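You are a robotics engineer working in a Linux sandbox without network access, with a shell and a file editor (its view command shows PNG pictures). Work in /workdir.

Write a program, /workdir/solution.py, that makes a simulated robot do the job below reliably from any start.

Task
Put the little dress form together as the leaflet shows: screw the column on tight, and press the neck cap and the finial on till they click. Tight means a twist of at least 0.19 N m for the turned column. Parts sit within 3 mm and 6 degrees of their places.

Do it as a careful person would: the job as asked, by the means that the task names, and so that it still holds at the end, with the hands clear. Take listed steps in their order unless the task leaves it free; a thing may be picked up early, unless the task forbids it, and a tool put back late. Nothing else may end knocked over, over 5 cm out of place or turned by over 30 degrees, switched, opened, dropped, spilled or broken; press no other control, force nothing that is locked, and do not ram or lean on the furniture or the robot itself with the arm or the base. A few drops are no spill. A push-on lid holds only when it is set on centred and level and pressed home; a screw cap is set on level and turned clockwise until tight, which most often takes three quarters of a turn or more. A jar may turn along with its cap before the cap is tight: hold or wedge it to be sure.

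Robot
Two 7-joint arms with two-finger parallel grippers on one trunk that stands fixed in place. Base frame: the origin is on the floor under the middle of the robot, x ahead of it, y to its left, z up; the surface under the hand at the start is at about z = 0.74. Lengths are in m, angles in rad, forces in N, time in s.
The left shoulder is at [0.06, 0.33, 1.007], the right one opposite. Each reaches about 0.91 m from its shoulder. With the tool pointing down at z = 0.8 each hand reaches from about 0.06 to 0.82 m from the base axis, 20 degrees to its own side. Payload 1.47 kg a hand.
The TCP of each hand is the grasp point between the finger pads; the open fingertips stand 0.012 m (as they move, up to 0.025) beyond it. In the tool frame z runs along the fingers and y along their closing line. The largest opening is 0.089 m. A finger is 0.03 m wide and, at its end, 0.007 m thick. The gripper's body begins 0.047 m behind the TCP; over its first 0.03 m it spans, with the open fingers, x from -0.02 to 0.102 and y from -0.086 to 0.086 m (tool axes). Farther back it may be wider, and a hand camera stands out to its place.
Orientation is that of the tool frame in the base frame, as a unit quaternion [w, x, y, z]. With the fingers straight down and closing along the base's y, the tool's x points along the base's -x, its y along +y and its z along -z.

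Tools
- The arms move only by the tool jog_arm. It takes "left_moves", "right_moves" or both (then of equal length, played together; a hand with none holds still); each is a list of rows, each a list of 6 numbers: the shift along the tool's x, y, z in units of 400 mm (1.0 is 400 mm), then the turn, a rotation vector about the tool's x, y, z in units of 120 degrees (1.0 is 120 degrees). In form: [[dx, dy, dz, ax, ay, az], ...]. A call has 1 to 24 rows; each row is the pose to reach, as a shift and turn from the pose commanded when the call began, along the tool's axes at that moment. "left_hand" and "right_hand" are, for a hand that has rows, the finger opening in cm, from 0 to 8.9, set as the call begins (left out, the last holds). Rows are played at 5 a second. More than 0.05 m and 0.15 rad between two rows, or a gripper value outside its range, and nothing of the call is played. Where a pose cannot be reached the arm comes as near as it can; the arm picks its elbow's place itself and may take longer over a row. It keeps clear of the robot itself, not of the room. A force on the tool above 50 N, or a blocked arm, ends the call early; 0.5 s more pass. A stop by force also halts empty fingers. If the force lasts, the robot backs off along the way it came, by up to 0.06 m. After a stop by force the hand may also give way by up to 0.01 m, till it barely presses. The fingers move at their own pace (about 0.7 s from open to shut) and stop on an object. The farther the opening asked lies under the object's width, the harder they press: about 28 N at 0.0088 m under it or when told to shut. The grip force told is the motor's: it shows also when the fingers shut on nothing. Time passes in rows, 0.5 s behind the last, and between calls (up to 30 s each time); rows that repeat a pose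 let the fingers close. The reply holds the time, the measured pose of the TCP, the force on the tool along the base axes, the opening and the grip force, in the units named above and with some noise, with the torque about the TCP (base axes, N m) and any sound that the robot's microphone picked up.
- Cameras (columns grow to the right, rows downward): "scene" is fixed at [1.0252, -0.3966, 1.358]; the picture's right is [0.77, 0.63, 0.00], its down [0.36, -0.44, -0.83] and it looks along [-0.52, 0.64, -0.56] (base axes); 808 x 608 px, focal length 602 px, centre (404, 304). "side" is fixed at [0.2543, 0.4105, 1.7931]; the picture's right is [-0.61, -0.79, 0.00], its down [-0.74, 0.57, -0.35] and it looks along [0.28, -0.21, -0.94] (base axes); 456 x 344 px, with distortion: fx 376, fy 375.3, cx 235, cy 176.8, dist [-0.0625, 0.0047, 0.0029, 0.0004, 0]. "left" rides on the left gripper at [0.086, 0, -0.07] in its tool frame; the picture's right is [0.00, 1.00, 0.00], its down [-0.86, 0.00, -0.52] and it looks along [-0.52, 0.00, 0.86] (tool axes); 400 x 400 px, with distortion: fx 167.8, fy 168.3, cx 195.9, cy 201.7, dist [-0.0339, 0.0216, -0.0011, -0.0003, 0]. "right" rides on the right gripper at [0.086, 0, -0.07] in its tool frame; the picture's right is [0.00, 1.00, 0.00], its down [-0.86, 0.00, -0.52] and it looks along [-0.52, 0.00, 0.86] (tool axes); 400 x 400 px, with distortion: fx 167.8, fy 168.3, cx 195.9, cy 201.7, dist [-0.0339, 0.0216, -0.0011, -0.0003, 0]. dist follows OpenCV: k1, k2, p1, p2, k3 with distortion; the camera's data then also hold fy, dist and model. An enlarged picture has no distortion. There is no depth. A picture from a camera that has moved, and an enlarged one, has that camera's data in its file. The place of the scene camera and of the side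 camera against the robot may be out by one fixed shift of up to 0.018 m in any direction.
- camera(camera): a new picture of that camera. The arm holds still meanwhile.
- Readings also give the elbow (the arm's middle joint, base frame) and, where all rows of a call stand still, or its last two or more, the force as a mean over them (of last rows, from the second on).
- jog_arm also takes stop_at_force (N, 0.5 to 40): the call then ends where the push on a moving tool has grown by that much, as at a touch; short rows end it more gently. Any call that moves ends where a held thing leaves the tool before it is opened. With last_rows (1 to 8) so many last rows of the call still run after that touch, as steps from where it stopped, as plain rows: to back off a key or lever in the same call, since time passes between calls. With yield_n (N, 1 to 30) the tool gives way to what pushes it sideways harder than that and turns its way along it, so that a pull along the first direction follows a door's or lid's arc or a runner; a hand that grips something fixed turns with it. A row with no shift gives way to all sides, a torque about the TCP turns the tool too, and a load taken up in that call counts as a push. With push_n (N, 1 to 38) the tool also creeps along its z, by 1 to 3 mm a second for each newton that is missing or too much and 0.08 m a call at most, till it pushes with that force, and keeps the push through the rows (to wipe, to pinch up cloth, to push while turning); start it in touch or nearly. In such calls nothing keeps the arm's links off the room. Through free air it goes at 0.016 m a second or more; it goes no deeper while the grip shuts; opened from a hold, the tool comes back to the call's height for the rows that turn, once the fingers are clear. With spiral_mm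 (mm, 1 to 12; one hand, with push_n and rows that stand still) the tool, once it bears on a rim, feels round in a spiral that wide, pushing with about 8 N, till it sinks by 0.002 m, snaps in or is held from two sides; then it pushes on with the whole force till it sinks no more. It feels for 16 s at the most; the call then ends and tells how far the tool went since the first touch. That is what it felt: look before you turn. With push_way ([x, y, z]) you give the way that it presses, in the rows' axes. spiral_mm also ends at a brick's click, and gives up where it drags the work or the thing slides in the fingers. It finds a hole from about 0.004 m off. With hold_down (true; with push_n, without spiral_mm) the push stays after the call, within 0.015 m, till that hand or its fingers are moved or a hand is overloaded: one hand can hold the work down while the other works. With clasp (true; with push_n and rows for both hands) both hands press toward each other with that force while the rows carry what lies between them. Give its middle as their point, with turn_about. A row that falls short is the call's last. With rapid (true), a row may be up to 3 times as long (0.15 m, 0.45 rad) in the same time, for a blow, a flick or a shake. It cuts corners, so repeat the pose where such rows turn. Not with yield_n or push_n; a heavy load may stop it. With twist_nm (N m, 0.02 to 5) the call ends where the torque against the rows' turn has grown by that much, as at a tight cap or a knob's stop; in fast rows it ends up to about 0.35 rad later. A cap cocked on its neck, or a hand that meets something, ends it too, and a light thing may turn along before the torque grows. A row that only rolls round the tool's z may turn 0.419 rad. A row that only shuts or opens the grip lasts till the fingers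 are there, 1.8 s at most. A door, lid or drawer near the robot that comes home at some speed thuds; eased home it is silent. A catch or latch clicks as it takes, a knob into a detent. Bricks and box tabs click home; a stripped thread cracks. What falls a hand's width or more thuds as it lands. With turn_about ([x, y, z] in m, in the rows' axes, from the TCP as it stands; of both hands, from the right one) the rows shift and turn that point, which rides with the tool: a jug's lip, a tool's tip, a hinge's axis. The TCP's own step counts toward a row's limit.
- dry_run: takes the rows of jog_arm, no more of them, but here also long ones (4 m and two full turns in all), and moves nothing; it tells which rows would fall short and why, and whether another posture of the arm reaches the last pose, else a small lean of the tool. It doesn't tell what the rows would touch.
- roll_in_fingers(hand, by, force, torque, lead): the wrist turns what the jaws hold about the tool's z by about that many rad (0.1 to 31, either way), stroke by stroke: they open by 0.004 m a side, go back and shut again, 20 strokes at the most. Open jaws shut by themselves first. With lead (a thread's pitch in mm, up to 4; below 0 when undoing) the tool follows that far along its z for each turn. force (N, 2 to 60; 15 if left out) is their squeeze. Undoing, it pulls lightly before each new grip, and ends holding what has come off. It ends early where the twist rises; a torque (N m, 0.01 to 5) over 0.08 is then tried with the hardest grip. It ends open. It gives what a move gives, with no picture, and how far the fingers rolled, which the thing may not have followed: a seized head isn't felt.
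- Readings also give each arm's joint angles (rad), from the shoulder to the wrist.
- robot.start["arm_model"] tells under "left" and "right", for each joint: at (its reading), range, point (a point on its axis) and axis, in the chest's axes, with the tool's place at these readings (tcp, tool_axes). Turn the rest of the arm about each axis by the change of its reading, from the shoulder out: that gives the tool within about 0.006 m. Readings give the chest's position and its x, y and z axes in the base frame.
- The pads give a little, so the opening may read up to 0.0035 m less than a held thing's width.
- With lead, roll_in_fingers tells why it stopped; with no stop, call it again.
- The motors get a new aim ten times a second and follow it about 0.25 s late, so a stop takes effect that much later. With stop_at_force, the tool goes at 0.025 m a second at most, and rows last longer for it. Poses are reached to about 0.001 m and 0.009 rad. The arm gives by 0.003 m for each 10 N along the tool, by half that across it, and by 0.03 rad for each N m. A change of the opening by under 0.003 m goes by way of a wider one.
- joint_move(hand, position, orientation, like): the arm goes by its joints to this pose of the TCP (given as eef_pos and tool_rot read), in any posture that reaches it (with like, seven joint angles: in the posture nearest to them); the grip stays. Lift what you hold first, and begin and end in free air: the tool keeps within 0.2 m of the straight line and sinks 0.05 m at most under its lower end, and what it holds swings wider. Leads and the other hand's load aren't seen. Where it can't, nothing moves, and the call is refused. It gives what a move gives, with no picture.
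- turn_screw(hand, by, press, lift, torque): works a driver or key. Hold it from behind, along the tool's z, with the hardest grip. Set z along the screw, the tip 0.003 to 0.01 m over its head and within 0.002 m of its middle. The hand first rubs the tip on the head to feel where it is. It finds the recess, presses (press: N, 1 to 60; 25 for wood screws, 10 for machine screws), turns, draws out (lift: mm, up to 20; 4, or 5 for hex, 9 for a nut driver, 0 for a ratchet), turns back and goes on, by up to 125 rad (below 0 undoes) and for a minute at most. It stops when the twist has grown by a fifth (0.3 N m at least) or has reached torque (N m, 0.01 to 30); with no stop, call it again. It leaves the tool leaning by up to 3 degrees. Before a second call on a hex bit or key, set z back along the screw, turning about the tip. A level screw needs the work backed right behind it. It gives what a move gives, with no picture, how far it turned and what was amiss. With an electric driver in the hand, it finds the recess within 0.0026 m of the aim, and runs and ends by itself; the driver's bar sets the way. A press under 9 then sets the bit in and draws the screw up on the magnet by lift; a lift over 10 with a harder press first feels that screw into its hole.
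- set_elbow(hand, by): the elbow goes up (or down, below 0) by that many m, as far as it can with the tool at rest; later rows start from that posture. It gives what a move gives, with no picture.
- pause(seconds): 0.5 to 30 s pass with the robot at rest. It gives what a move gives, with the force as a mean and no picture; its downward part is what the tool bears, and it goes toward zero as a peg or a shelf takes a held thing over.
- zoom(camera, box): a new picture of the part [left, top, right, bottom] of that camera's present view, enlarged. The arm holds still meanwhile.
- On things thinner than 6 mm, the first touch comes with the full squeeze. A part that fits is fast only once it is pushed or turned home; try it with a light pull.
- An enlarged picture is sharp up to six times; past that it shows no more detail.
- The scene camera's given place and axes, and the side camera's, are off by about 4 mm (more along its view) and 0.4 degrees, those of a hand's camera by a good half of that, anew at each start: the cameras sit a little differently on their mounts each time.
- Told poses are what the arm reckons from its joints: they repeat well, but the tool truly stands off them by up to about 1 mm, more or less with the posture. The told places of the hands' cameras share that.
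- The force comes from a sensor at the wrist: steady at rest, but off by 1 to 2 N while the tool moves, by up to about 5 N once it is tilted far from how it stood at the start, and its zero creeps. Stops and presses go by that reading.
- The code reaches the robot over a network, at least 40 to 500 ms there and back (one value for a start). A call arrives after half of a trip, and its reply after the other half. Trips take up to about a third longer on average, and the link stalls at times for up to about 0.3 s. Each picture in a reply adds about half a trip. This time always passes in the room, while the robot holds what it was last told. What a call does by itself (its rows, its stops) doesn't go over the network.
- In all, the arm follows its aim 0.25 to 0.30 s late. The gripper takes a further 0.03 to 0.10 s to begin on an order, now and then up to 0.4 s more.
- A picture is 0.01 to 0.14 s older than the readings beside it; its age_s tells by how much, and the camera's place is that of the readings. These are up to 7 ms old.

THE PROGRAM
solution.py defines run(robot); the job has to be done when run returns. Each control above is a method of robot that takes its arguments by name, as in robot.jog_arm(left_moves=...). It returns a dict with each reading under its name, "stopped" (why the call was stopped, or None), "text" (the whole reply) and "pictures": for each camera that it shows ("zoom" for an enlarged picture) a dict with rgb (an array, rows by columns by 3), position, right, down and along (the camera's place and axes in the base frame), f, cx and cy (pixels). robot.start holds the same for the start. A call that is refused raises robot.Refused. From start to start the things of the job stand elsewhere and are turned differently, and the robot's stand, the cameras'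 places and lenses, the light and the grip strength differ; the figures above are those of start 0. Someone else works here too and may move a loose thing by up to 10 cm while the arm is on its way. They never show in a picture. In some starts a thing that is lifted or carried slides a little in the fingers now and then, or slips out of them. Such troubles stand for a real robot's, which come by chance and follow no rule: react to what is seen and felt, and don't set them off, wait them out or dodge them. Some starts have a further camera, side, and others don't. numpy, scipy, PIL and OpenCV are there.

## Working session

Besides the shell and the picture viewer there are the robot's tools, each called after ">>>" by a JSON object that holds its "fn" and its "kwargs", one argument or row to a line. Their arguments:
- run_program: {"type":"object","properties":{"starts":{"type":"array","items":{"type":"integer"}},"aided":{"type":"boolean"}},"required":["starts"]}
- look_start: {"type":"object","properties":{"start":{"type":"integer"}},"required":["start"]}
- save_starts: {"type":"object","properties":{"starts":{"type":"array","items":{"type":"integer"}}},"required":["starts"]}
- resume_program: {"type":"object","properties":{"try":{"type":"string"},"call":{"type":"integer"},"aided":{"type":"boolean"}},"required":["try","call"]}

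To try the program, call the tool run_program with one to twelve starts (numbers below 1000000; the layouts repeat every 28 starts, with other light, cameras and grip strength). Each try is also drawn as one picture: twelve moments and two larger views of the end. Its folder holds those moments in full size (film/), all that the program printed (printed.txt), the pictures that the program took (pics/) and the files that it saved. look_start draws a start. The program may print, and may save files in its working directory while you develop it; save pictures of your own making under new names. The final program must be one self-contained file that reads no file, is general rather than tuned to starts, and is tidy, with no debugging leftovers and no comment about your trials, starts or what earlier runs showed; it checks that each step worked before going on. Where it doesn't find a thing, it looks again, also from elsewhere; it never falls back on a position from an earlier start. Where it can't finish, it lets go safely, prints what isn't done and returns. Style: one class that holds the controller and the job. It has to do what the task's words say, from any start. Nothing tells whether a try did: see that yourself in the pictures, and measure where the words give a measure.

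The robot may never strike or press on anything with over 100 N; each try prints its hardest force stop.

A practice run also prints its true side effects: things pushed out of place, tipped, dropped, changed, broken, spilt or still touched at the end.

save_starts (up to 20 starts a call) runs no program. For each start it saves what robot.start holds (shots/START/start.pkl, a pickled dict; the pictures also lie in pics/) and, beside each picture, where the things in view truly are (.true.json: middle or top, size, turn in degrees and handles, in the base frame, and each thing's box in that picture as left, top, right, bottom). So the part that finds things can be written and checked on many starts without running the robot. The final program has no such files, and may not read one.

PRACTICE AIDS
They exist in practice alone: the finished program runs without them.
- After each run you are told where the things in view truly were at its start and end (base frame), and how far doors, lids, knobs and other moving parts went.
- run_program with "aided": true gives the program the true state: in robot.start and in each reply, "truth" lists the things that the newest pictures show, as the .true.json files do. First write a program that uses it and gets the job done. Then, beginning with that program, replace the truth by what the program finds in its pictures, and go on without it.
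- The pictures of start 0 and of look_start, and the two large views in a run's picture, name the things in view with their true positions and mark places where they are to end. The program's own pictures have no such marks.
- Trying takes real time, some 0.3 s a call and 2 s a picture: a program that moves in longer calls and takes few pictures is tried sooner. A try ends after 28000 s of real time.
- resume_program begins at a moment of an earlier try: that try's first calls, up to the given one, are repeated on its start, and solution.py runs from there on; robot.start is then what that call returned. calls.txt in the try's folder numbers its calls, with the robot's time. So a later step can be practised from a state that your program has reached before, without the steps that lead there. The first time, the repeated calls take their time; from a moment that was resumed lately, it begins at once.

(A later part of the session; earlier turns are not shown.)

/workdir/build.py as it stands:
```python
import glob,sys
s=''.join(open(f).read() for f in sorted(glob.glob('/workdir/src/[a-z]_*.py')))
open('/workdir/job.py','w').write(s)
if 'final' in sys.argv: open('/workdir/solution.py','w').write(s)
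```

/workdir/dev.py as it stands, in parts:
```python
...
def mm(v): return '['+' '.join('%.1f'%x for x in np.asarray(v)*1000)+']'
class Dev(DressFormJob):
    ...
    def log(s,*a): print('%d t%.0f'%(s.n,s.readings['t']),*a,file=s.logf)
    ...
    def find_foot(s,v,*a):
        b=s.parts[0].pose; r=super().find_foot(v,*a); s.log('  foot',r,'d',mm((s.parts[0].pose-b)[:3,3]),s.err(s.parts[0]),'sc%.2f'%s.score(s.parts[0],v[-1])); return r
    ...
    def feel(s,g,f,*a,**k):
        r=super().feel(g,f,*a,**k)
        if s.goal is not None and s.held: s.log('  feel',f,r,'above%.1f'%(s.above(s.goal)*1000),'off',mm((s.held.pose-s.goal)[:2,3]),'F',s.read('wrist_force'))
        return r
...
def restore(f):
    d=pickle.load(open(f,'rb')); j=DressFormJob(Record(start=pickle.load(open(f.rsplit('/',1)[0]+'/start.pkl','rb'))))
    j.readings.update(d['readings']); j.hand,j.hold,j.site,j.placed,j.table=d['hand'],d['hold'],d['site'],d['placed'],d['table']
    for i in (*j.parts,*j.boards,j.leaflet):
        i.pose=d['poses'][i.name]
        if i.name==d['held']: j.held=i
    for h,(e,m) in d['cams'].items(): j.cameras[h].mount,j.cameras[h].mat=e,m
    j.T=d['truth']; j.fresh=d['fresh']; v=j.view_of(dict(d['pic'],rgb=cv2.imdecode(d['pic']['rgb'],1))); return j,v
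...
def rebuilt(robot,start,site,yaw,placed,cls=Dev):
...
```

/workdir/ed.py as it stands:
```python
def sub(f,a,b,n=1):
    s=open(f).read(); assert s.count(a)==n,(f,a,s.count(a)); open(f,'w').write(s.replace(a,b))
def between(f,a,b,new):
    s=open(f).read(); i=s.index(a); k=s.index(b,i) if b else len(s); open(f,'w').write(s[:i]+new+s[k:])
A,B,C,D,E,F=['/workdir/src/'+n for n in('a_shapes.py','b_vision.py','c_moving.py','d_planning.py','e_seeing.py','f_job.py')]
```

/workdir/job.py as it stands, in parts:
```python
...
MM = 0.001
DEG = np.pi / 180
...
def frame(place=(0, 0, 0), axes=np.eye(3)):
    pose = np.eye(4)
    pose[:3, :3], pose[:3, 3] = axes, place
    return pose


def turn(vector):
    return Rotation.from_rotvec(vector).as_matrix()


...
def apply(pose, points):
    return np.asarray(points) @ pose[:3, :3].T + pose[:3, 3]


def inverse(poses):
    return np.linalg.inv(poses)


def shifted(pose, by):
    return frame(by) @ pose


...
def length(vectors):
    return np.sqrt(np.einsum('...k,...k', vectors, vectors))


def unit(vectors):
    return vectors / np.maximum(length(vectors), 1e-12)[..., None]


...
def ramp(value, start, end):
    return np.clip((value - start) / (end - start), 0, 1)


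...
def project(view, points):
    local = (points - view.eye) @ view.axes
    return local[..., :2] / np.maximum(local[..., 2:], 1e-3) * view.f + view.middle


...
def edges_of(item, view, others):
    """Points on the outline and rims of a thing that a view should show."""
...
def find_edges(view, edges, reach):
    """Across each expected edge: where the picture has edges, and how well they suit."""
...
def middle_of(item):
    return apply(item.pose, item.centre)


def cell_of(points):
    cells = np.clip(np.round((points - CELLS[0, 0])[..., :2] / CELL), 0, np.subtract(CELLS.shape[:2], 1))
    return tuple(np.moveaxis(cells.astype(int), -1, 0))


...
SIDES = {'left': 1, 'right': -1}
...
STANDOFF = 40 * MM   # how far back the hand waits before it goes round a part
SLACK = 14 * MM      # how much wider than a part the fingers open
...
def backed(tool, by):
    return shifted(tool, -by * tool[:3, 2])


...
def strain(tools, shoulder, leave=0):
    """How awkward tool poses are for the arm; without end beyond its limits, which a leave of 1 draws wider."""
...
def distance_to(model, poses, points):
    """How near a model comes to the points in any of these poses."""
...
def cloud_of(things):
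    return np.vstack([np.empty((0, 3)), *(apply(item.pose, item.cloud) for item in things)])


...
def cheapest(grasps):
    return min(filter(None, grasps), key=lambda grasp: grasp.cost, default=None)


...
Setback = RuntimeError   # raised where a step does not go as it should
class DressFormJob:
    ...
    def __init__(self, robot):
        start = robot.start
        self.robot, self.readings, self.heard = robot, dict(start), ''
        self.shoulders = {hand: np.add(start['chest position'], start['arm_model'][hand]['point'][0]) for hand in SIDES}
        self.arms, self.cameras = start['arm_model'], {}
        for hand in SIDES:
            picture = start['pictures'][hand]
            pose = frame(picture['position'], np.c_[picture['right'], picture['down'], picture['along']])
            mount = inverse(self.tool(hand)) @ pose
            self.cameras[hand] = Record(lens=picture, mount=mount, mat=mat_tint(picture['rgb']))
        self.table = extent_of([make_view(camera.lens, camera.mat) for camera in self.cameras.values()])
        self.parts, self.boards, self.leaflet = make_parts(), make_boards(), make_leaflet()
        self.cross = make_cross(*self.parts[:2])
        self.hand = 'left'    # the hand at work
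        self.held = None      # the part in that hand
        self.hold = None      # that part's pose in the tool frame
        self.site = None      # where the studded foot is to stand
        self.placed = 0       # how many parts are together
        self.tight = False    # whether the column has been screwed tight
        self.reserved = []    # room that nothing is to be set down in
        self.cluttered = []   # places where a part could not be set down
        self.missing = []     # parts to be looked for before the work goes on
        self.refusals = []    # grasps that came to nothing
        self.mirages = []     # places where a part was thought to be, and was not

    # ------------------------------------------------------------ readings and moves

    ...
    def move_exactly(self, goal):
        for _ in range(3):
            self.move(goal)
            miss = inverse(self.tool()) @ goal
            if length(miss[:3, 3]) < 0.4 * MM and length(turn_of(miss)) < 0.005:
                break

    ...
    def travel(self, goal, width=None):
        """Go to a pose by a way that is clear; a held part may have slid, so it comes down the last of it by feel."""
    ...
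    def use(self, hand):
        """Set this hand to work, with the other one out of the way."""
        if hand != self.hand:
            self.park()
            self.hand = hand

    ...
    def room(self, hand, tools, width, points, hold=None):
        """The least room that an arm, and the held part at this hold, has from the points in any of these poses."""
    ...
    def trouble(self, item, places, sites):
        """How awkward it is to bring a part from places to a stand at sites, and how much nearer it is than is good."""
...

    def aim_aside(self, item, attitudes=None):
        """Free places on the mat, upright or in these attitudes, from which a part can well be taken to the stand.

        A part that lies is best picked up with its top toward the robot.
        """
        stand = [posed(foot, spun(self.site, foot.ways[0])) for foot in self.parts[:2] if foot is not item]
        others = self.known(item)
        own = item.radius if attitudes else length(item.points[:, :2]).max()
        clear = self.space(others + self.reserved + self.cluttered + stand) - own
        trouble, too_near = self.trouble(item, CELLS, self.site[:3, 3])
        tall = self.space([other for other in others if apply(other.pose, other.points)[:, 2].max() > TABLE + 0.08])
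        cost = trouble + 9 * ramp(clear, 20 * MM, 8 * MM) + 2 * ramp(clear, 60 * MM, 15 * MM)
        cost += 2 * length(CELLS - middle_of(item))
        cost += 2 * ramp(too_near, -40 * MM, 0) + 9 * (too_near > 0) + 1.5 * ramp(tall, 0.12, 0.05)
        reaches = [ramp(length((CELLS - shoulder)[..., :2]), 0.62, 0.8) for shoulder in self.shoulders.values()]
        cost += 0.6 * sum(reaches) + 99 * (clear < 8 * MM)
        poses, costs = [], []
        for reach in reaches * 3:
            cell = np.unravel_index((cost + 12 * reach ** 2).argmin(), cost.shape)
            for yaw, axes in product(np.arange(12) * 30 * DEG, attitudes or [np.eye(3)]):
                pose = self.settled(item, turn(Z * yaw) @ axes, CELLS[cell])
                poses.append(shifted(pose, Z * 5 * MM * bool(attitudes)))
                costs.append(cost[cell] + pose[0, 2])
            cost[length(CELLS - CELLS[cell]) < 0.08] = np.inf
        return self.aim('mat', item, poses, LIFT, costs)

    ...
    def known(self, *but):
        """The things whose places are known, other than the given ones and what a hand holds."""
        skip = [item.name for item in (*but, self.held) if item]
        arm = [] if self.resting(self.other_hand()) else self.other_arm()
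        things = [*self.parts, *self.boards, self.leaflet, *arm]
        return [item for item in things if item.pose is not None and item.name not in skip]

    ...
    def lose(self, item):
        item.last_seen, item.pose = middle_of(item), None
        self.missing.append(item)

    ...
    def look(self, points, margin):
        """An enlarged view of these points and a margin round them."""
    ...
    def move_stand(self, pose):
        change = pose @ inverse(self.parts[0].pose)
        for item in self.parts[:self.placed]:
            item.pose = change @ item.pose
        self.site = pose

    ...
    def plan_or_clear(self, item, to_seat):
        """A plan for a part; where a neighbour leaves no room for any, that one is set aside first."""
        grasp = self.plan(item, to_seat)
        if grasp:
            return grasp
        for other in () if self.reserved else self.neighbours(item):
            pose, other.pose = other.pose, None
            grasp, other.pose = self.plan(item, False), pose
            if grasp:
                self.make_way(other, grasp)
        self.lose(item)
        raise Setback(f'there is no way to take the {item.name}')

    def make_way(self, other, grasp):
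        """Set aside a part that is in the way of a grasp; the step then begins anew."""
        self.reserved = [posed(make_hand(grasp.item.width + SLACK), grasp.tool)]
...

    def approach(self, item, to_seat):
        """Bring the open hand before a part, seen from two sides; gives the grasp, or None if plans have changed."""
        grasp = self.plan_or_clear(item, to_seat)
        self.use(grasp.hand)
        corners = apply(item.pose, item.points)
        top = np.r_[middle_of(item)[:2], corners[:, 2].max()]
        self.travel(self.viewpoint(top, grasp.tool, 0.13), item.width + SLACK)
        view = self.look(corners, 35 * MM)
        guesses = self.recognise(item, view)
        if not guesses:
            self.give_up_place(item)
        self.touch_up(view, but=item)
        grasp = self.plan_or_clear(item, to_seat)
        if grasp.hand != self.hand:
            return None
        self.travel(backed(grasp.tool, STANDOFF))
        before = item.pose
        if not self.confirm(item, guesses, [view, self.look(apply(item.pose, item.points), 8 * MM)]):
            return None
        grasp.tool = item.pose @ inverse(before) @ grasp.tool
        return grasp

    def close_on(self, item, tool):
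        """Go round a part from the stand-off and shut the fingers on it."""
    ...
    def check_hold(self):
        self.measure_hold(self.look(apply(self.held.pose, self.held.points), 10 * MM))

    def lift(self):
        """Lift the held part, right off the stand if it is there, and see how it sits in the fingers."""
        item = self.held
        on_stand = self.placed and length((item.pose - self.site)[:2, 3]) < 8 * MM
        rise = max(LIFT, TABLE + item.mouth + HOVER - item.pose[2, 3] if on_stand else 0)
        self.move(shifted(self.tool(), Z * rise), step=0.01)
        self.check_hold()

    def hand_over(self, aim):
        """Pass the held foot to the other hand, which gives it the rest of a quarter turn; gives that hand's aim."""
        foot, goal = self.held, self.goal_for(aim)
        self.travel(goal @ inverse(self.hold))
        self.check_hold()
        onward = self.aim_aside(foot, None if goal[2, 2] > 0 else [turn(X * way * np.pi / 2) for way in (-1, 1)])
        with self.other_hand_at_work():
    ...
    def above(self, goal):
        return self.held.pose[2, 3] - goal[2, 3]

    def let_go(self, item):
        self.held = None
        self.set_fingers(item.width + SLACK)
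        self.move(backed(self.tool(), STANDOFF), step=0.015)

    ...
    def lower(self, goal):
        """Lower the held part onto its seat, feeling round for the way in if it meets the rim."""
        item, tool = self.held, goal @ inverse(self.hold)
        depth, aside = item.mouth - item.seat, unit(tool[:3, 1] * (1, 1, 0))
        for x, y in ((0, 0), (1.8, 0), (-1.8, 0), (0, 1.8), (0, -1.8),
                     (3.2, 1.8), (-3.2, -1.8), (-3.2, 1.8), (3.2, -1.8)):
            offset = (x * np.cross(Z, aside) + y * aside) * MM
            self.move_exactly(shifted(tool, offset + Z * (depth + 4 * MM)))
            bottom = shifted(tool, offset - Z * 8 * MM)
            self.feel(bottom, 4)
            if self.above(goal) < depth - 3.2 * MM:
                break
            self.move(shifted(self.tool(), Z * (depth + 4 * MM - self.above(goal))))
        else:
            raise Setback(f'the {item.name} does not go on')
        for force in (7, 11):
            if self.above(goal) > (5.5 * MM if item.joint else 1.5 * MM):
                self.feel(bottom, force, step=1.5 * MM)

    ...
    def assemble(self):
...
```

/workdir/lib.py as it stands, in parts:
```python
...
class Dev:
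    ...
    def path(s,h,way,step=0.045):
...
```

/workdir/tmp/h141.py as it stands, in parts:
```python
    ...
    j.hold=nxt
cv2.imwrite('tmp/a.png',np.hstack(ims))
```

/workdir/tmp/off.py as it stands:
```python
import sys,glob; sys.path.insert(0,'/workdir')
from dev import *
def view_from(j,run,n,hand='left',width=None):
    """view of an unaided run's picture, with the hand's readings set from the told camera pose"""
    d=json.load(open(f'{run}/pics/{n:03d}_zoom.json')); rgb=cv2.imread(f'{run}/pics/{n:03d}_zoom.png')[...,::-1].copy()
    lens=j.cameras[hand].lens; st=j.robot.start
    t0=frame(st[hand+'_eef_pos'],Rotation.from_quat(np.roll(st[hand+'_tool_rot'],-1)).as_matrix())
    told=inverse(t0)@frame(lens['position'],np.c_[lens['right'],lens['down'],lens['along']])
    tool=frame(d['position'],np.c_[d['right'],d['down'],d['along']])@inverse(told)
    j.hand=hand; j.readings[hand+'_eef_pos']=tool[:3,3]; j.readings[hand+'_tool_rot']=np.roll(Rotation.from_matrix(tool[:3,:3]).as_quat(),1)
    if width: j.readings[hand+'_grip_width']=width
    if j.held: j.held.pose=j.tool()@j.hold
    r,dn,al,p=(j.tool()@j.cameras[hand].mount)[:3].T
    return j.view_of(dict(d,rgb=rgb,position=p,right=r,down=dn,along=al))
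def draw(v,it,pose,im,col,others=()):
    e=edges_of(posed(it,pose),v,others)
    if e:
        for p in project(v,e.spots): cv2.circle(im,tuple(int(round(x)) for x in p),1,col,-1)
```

View /workdir/tmp/last.png

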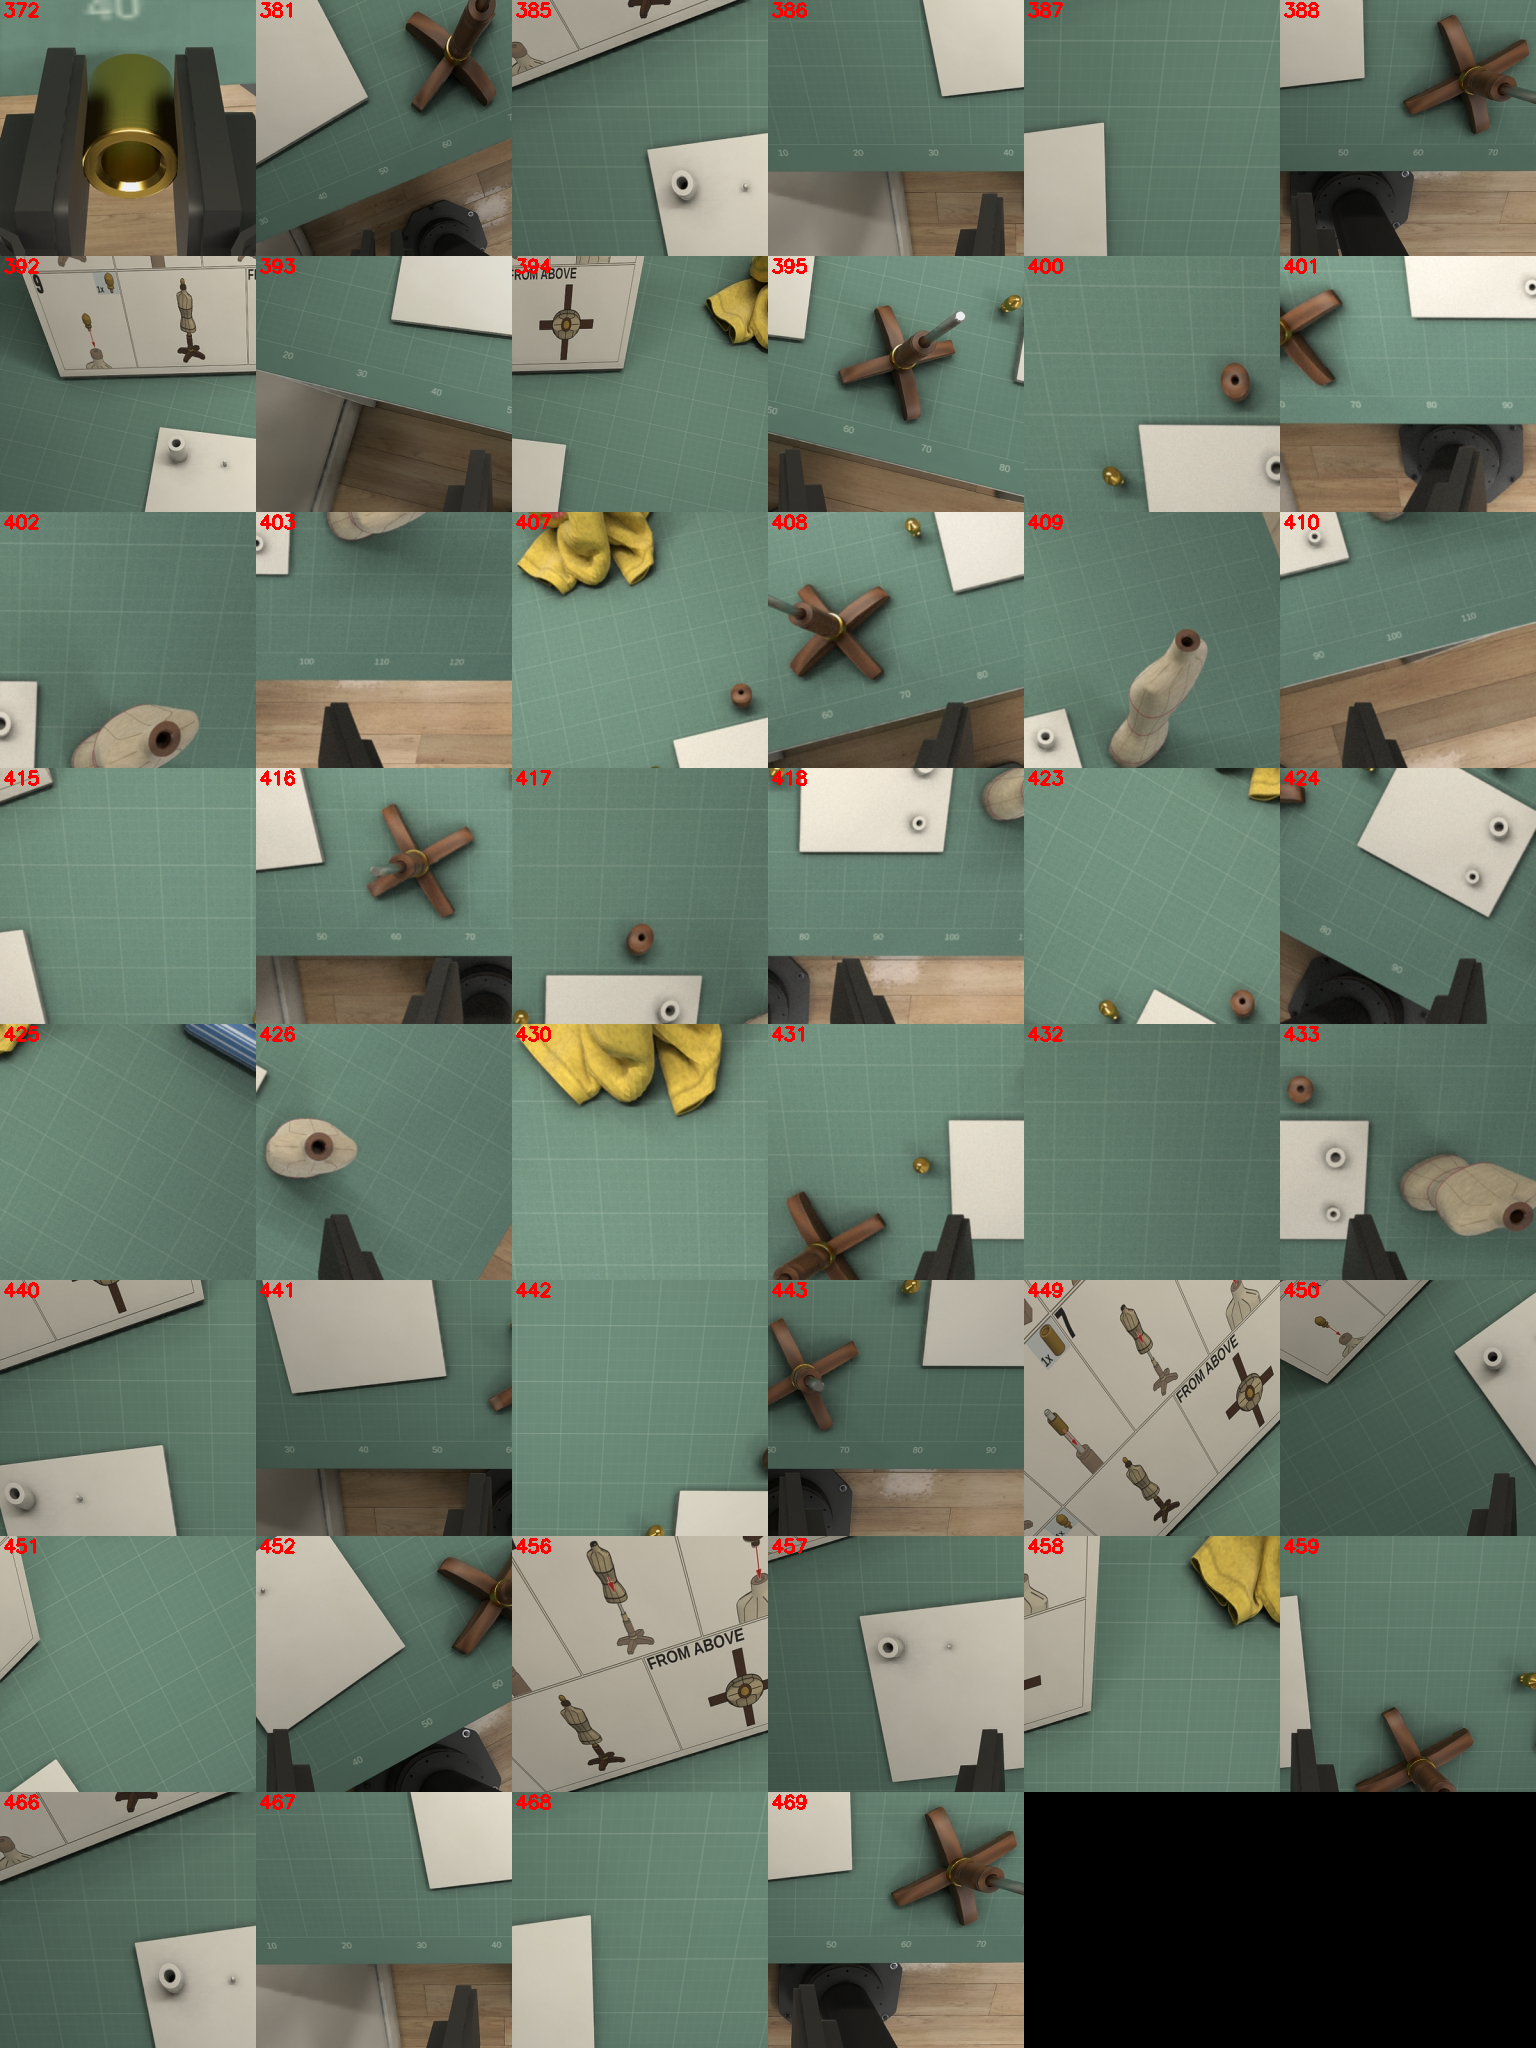

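```bash
cd /workdir && export OMP_NUM_THREADS=1 OPENBLAS_NUM_THREADS=1 && cat > tmp/e56.py <<'EOF'
import sys; sys.path.insert(0,'/workdir')
from ed import *
between(F,'''        item, tool = self.held, goal @ inverse(self.hold)
        depth, aside''','''            if self.above(goal) < depth - 3.2 * MM:''','''        item = self.held
        depth, aside = item.mouth - item.seat, unit(self.tool()[:3, 1] * (1, 1, 0))
        for x, y in ((0, 0), (1.8, 0), (-1.8, 0), (0, 1.8), (0, -1.8),
                     (3.2, 1.8), (-3.2, -1.8), (-3.2, 1.8), (3.2, -1.8)):
            tool = shifted(goal, (x * np.cross(Z, aside) + y * aside) * MM) @ inverse(self.hold)
            self.move_exactly(shifted(tool, Z * (depth + 4 * MM)))
            bottom = shifted(tool, -Z * 8 * MM)
            self.feel(bottom, 4)
            if self.above(goal) > depth - 3.2 * MM:
                with suppress(Setback):
                    self.check_hold()   # a part that has slid down in the fingers is lower than it seems
''')
sub(F,'''        """A plan for a part; where a neighbour leaves no room for any, that one is set aside first."""''',
'''        """A plan for a part; where a neighbour or the stand leaves no room for any, that is moved first."""''')
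sub(F,'''                self.make_way(other, grasp)
        self.lose(item)
''','''                self.make_way(other, grasp)
        self.snags[item.name] += 1
        if self.placed and self.snags[item.name] % 2 == 0 and length((item.pose - self.site)[:2, 3]) < 0.13:
            self.slide_stand(item)
        self.lose(item)
''')
sub(F,'''    def approach(self, item, to_seat):
''','''    def slide_stand(self, item):
        """Slide the stand by a foot, away from a part that has fallen too near it; the step then begins anew."""
        slide, foot = self.best_slide(item), self.parts[0]
        if slide:
            grasp, before = slide.grasp, foot.pose
            self.use(grasp.hand)
            self.travel(backed(grasp.tool, STANDOFF), foot.width + SLACK)
            self.lose(item)
            self.find_foot([self.look(apply(foot.pose, foot.points), 10 * MM)])
            self.close_on(grasp.item, foot.pose @ inverse(before) @ grasp.tool)
            start = self.tool()
            self.feel(shifted(start, slide.shift), 10, step=4 * MM)
            self.move_stand(shifted(foot.pose, (self.tool() - start)[:3, 3] * (1, 1, 0)))
            self.let_go(foot)
            self.find_foot([self.look(apply(foot.pose, foot.points), 10 * MM)])
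            raise Setback(f'the stand was in the way of the {item.name}')

    def approach(self, item, to_seat):
''')
sub(D,'''    def aim_aside(self, item, attitudes=None):
''','''    def best_slide(self, item):
        """The grasp on a foot and the shift by which the stand is best slid away from a part; or None."""
        stand, site, shares = self.parts[:self.placed], self.site[:3, 3], np.linspace(0.2, 1, 5)
        feet, others = stand[:2], self.known(item, *stand)
        soles, around, points = cloud_of(feet), cloud_of(others), cloud_of([item])
        space, gap = self.space(others), min(distance_to(foot, [foot.pose], points) for foot in feet)
        options = []
        for angle, far in product(np.arange(24) * 15 * DEG, (0.03, 0.05, 0.07, 0.09)):
            shift = turn(Z * angle) @ X * far
            clear = min(space[cell_of(soles + shift * share)].min() for share in shares)
            gaps = [distance_to(foot, [shifted(foot.pose, shift * share) for share in shares], points) for foot in feet]
            cost = 40 * max(0.13 - length((site + shift - middle_of(item))[:2]), 0) + 2 * (min(gaps) < gap - MM)
            cost += sum(self.trouble(part, middle_of(item), site + shift)[0] for part in self.parts[-3:]) / 3
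            options += [(cost + ramp(clear, 20 * MM, 5 * MM), shift)] * bool(clear > 5 * MM)
        slides = []
        for foot, hand in product(feet, SIDES):
            grasp = self.grasp(foot, None, hands=[hand])
            for cost, shift in options if grasp else ():
                way = [shifted(grasp.tool, shift * share) for share in shares]
                way.append(backed(way[-1], STANDOFF))
                cost += grasp.cost / 2 + strain(np.array(way), self.shoulders[hand]).max()
                if np.isfinite(cost) and self.room(hand, way, foot.width + SLACK, around) > 4 * MM:
                    slides.append(Record(cost=cost, grasp=grasp, shift=shift))
        return cheapest(slides)

    def aim_aside(self, item, attitudes=None):
''')
sub(C,'''        self.mirages = []     # places where a part was thought to be, and was not
''','''        self.mirages = []     # places where a part was thought to be, and was not
        self.snags = Counter()   # how often there was no way to take each part
''')
EOF
python tmp/e56.py && python build.py && cat > solution.py <<'EOF'
import sys; sys.path.insert(0,'/workdir')
from dev import *
class Short(Dev):
    def best_slide(s,item):
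        t=time.process_time(); r=super().best_slide(item)
        s.log('slide',r and (r.cost,r.grasp.item.name,r.grasp.hand,mm(r.shift),'tilt%.0f'%np.degrees(np.arccos(-r.grasp.tool[2,2]))),'cpu%.0f'%(time.process_time()-t)); return r
def run(robot):
    j=rebuilt(robot,139,(0.505,0.084),27,7,Short)
    j.parts[7].pose=frame((0.55,0.07,0.8)); j.lose(j.parts[7])
    j.assemble()
    print(j.placed,j.notes)
EOF
```

```text
(no output)
```

>>> {"fn": "save_starts", "kwargs": {
  "starts": [139,141]
}}

```text
shots/139: start.pkl, pics/000_scene.true.json, pics/000_right.true.json, pics/000_left.true.json, pics/000_side.true.json
shots/141: start.pkl, pics/000_scene.true.json, pics/000_right.true.json, pics/000_left.true.json, pics/000_side.true.json
```

>>> {"fn": "resume_program", "kwargs": {
  "try": "042_start139",
  "call": 427,
  "aided": true
}}

```text
start 139: the program ran to its end; ended at 1018 s after 159 calls; force stops 0; side effects: none; picture: runs/046_start139/film.png
truly, at the start (base frame, m): studded foot middle [0.593, 0.085, 0.761], turned -13.0 degrees; cross foot middle [0.694, 0.023, 0.751], turned -179.0 degrees; brass rosette middle [0.522, 0.15, 0.744], turned 45.0 degrees; steel pole middle [0.613, 0.364, 0.794], turned -92.0 degrees; brass sleeve middle [0.391, 0.074, 0.751], turned -172.0 degrees; linen torso middle [0.508, -0.065, 0.815], turned 19.0 degrees; turned column middle [0.697, 0.308, 0.766], turned -38.0 degrees; neck cap middle [0.503, -0.232, 0.758], turned 39.0 degrees; brass finial middle [0.641, -0.085, 0.755], turned 4.0 degrees; stand parts board middle [0.549, 0.3, 0.755], turned -92.0 degrees; torso board middle [0.572, -0.228, 0.75], turned -83.0 degrees
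truly, at the end (base frame, m): studded foot middle [0.442, 0.147, 0.761], turned 27.0 degrees; cross foot middle [0.442, 0.147, 0.751], turned -62.0 degrees; brass rosette middle [0.443, 0.148, 0.767], turned 109.0 degrees; steel pole middle [0.442, 0.147, 0.846], turned -131.0 degrees; brass sleeve middle [0.443, 0.147, 0.835], turned -164.0 degrees; linen torso middle [0.443, 0.148, 0.921], turned 26.0 degrees; turned column middle [0.442, 0.147, 0.798], turned -93.0 degrees; neck cap middle [0.442, 0.148, 0.996], turned -70.0 degrees; brass finial middle [0.442, 0.148, 1.014], turned 6.0 degrees
9 ['there is no way to take the neck cap', 'the stand was in the way of the neck cap']
```

```bash
cd /workdir && cat runs/045_start139/log.txt | grep -v joints | cut -c1-220
```

```text
cat: runs/045_start139/log.txt: No such file or directory
```

```bash
cd /workdir; cat runs/046_start139/log.txt | grep -v joints | cut -c1-200; ls -d runs/04[4-9]*
```

```text
36 t788 search neck cap
41 t799   found e[0.4 1.1 -0.1] t90.0/91
41 t799 plan neccap NONE
41 t799 plan neccap NONE
41 t799 Setback: there is no way to take the neck cap.
41 t799 SETBACK there is no way to take the neck cap ['advance', 'carry', 'approach', 'plan_or_clear']
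45 t814 search neck cap
48 t816   found e[0.4 1.3 -0.1] t90.0/91
48 t816 plan neccap NONE
48 t816 plan neccap NONE
48 t816 slide (np.float64(5.154731297024262), 'cross foot', 'left', '[-63.6 63.6 0.0]', 'tilt45') cpu9
55 t851   wrist jog_arm left [ 1.16  0.64 -1.79] [ 1.77  0.58 -2.49] z0.80
56 t851   foot True d [0.1 -0.5 -0.1] e[0.1 -0.5 -0.3] t0.0/0 y0.2 sc0.85
68 t870   foot True d [1.4 0.2 -0.1] e[0.7 0.3 -0.4] t0.0/0 y-0.3 sc0.85
68 t870 Setback: the stand was in the way of the neck cap.
68 t870 SETBACK the stand was in the way of the neck cap ['carry', 'approach', 'plan_or_clear', 'slide_stand']
70 t874   wrist jog_arm left [ 1.62  0.66 -2.54] [ 1.4   0.68 -2.38] z0.83
72 t876 search neck cap
77 t884   found e[1.8 0.8 -0.1] t90.0/91
77 t884 plan neccap left seat c4.8 tilt60 roll43 tip [-4.7 0.0 2.7] cpu0
82 t892   recognise neccap e[0.3 0.8 -0.1] t90.0/91 ['0.88/90', '0.89/90']
82 t892 plan neccap left seat c4.8 tilt60 roll44 tip [-2.3 0.0 8.6] cpu0
85 t902   wrist jog_arm left [-1.39  0.88  2.07] [-1.81  0.99  2.64] z0.79
86 t902   confirm True e[0.4 0.7 -0.1] t90.1/91 sc0.78
94 t912   hold w27.9 f28 d [-1.3 0.1 0.3] r0.1 e[1.1 0.2 -1.0] t90.2/91 sc0.62
96 t915   wrist jog_arm left [-1.71  0.88  2.41] [-1.54  0.84  2.19] z0.94
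100 t924   guide lintor False d [0.0 0.0 0.0] e[0.5 -0.4 -0.2] t0.0/0 y0.7 sc0.19
109 t938   guide lintor False d [0.0 0.0 0.0] e[1.4 1.1 -0.2] t0.0/0 y0.7 sc0.18
115 t949   guide lintor True d [-0.6 0.9 0.4] e[0.0 0.5 0.2] t0.1/0 y3.5 sc0.36
119 t957   hold w27.9 f28 d [-0.0 0.0 0.1] r0.1 e[-1.9 1.2 -0.7] t0.3/1 sc0.78
119 t957   guide lintor True d [-0.2 -0.1 -0.0] e[-0.1 0.4 0.2] t0.2/0 y3.0 sc0.41
123 t963   feel 4 True above1.1 off [0.2 -0.4] F [0.  0.  0.3]
124 t967   ! jog_arm left {'stop_at_force': 18} heard: snap F [0.2 0.3 0.4]
124 t967   feel 18 True above-0.6 off [0.2 -0.5] F [0.2 0.3 0.4]
127 t971 plan brafin left seat c1.4 tilt7 roll-2 tip [-1.0 0.0 12.6] cpu0
131 t977   recognise brafin e[0.6 0.8 0.3] t0.0/0 ['0.93/0', '0.93/0']
131 t977 plan brafin left seat c1.4 tilt8 roll3 tip [-1.0 0.0 12.6] cpu0
134 t980   confirm True e[0.5 0.7 0.4] t0.0/0 sc0.85
144 t993   hold w17.7 f28 d [0.1 0.1 -0.4] r0.0 e[0.7 0.8 1.0] t0.1/0 sc0.90
147 t999   guide neccap True d [-0.0 0.6 0.1] e[0.2 0.8 0.8] t0.0/0 sc0.85
150 t1003   hold w17.7 f28 d [-0.0 0.0 0.1] r0.0 e[0.2 0.8 -0.4] t0.2/0 sc0.70
150 t1003   guide neccap True d [-0.0 -0.1 -0.0] e[0.2 0.7 0.8] t0.0/0 sc0.75
154 t1010   ! jog_arm left {'stop_at_force': 4} heard: snap F [0.  0.2 0.6]
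154 t1010   feel 4 True above0.1 off [0.1 -0.2] F [0.  0.2 0.6]
159 t1018 The dress form is together.
runs/044_start141
runs/046_start139
```

```bash
cd /workdir && export OMP_NUM_THREADS=1 OPENBLAS_NUM_THREADS=1 && python build.py final && cp solution.py tmp/final_v12.py && cp -r src tmp/src_v12 && ls runs/046_start139 | grep "s1[01]" && cat > tmp/g139.py <<'EOF'
import sys; sys.path.insert(0,'/workdir/tmp')
from off import *
ims=[]
for f in sorted(glob.glob('runs/046_start139/s1[01]*.pkl')):
    j,v=restore(f); t=j.parts[6]
    if v.size[0]>0:
        e=edges_of(t,v,j.known())
        im=v.rgb[...,::-1].copy()
        if e:
            place,worth,pixel=find_edges(v,e,1.0*MM); w=(worth*np.exp(-0.5*(place/(0.7*MM))**2)).max(1)
            for p,k in zip(project(v,e.spots),w): cv2.circle(im,tuple(int(round(x)) for x in p),1,(0,int(255*k),int(255*(1-k))),-1)
            print(f,{s:(int((e.stuff==s).sum()),round(float(w[e.stuff==s].mean()),2)) for s in set(e.stuff)})
        ims.append(cv2.resize(im,(500,500)))
ims+=[np.zeros_like(ims[0])]*(-len(ims)%3)
cv2.imwrite('tmp/a.png',np.vstack([np.hstack(ims[i:i+3]) for i in range(0,len(ims),3)]))
EOF
python tmp/g139.py; grep -h "guide lintor" runs/0[23]*/log.txt | awk '{print $5,$NF}' | sort | uniq -c | sort -k3 | awk '{printf "%s×%s:%s ",$1,$2,$3}'
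```

```text
s100_find_stand.pkl
s105_find_stand.pkl
s109_find_stand.pkl
s112_find_stand.pkl
s115_find_stand.pkl
s119_line_up.pkl
runs/046_start139/s100_find_stand.pkl {np.str_('rim'): (34, 0.67), np.str_('band'): (11, 0.02), np.str_('wood'): (34, 0.46), np.str_('linen'): (168, 0.16)}
runs/046_start139/s105_find_stand.pkl {np.str_('rim'): (20, 0.49), np.str_('band'): (57, 0.15), np.str_('wood'): (29, 0.48), np.str_('linen'): (343, 0.12)}
runs/046_start139/s109_find_stand.pkl {np.str_('rim'): (34, 0.66), np.str_('band'): (9, 0.02), np.str_('wood'): (34, 0.45), np.str_('linen'): (108, 0.1)}
runs/046_start139/s112_find_stand.pkl {np.str_('rim'): (20, 0.48), np.str_('band'): (57, 0.15), np.str_('wood'): (29, 0.54), np.str_('linen'): (333, 0.21)}
runs/046_start139/s115_find_stand.pkl {np.str_('rim'): (34, 0.69), np.str_('band'): (16, 0.26), np.str_('wood'): (27, 0.44), np.str_('linen'): (162, 0.23)}
runs/046_start139/s119_line_up.pkl {np.str_('rim'): (20, 0.9), np.str_('band'): (9, 0.28), np.str_('wood'): (26, 0.62), np.str_('linen'): (133, 0.35)}
5×True:sc0.43 1×True:sc0.44 2×True:sc0.46 2×True:sc0.47 1×True:sc0.49 1×True:sc0.51 1×True:sc0.52 2×True:sc0.53 3×True:sc0.54 2×True:sc0.55 3×True:sc0.56 5×True:sc0.58 3×True:sc0.60 2×True:sc0.61 2×True:sc0.62 3×True:sc0.63 2×True:sc0.64 1×True:sc0.65 1×True:sc0.68 
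```

View /workdir/tmp/a.png

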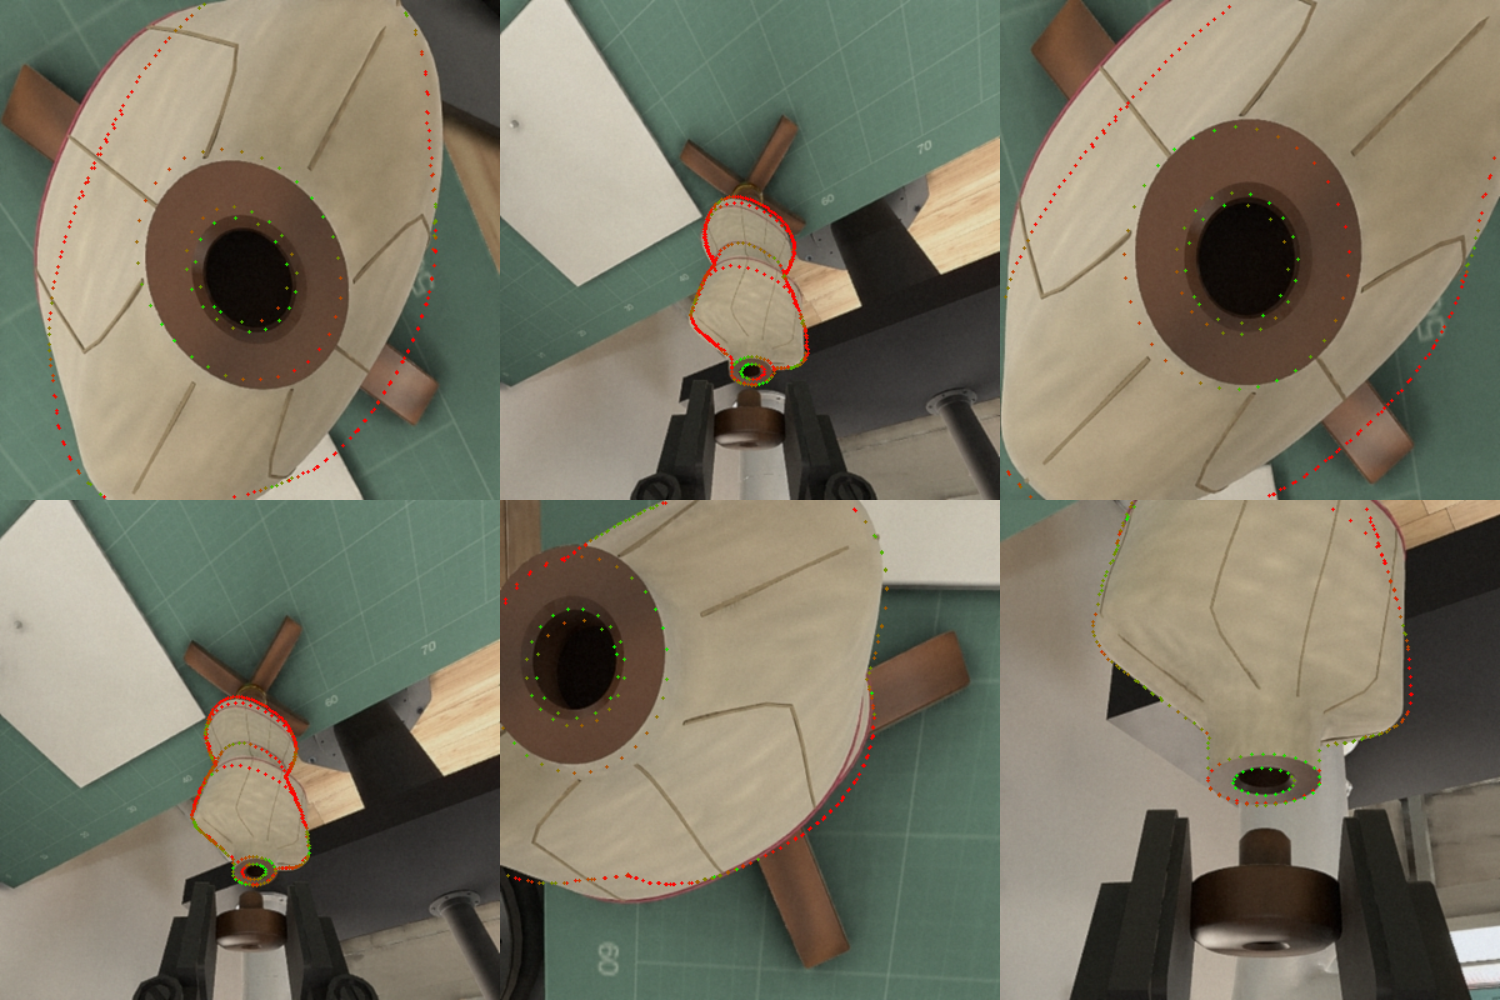

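```bash
cd /workdir && cmp solution.py tmp/final_v12.py && awk 'length>120' solution.py | wc -l
```

```text
0
```

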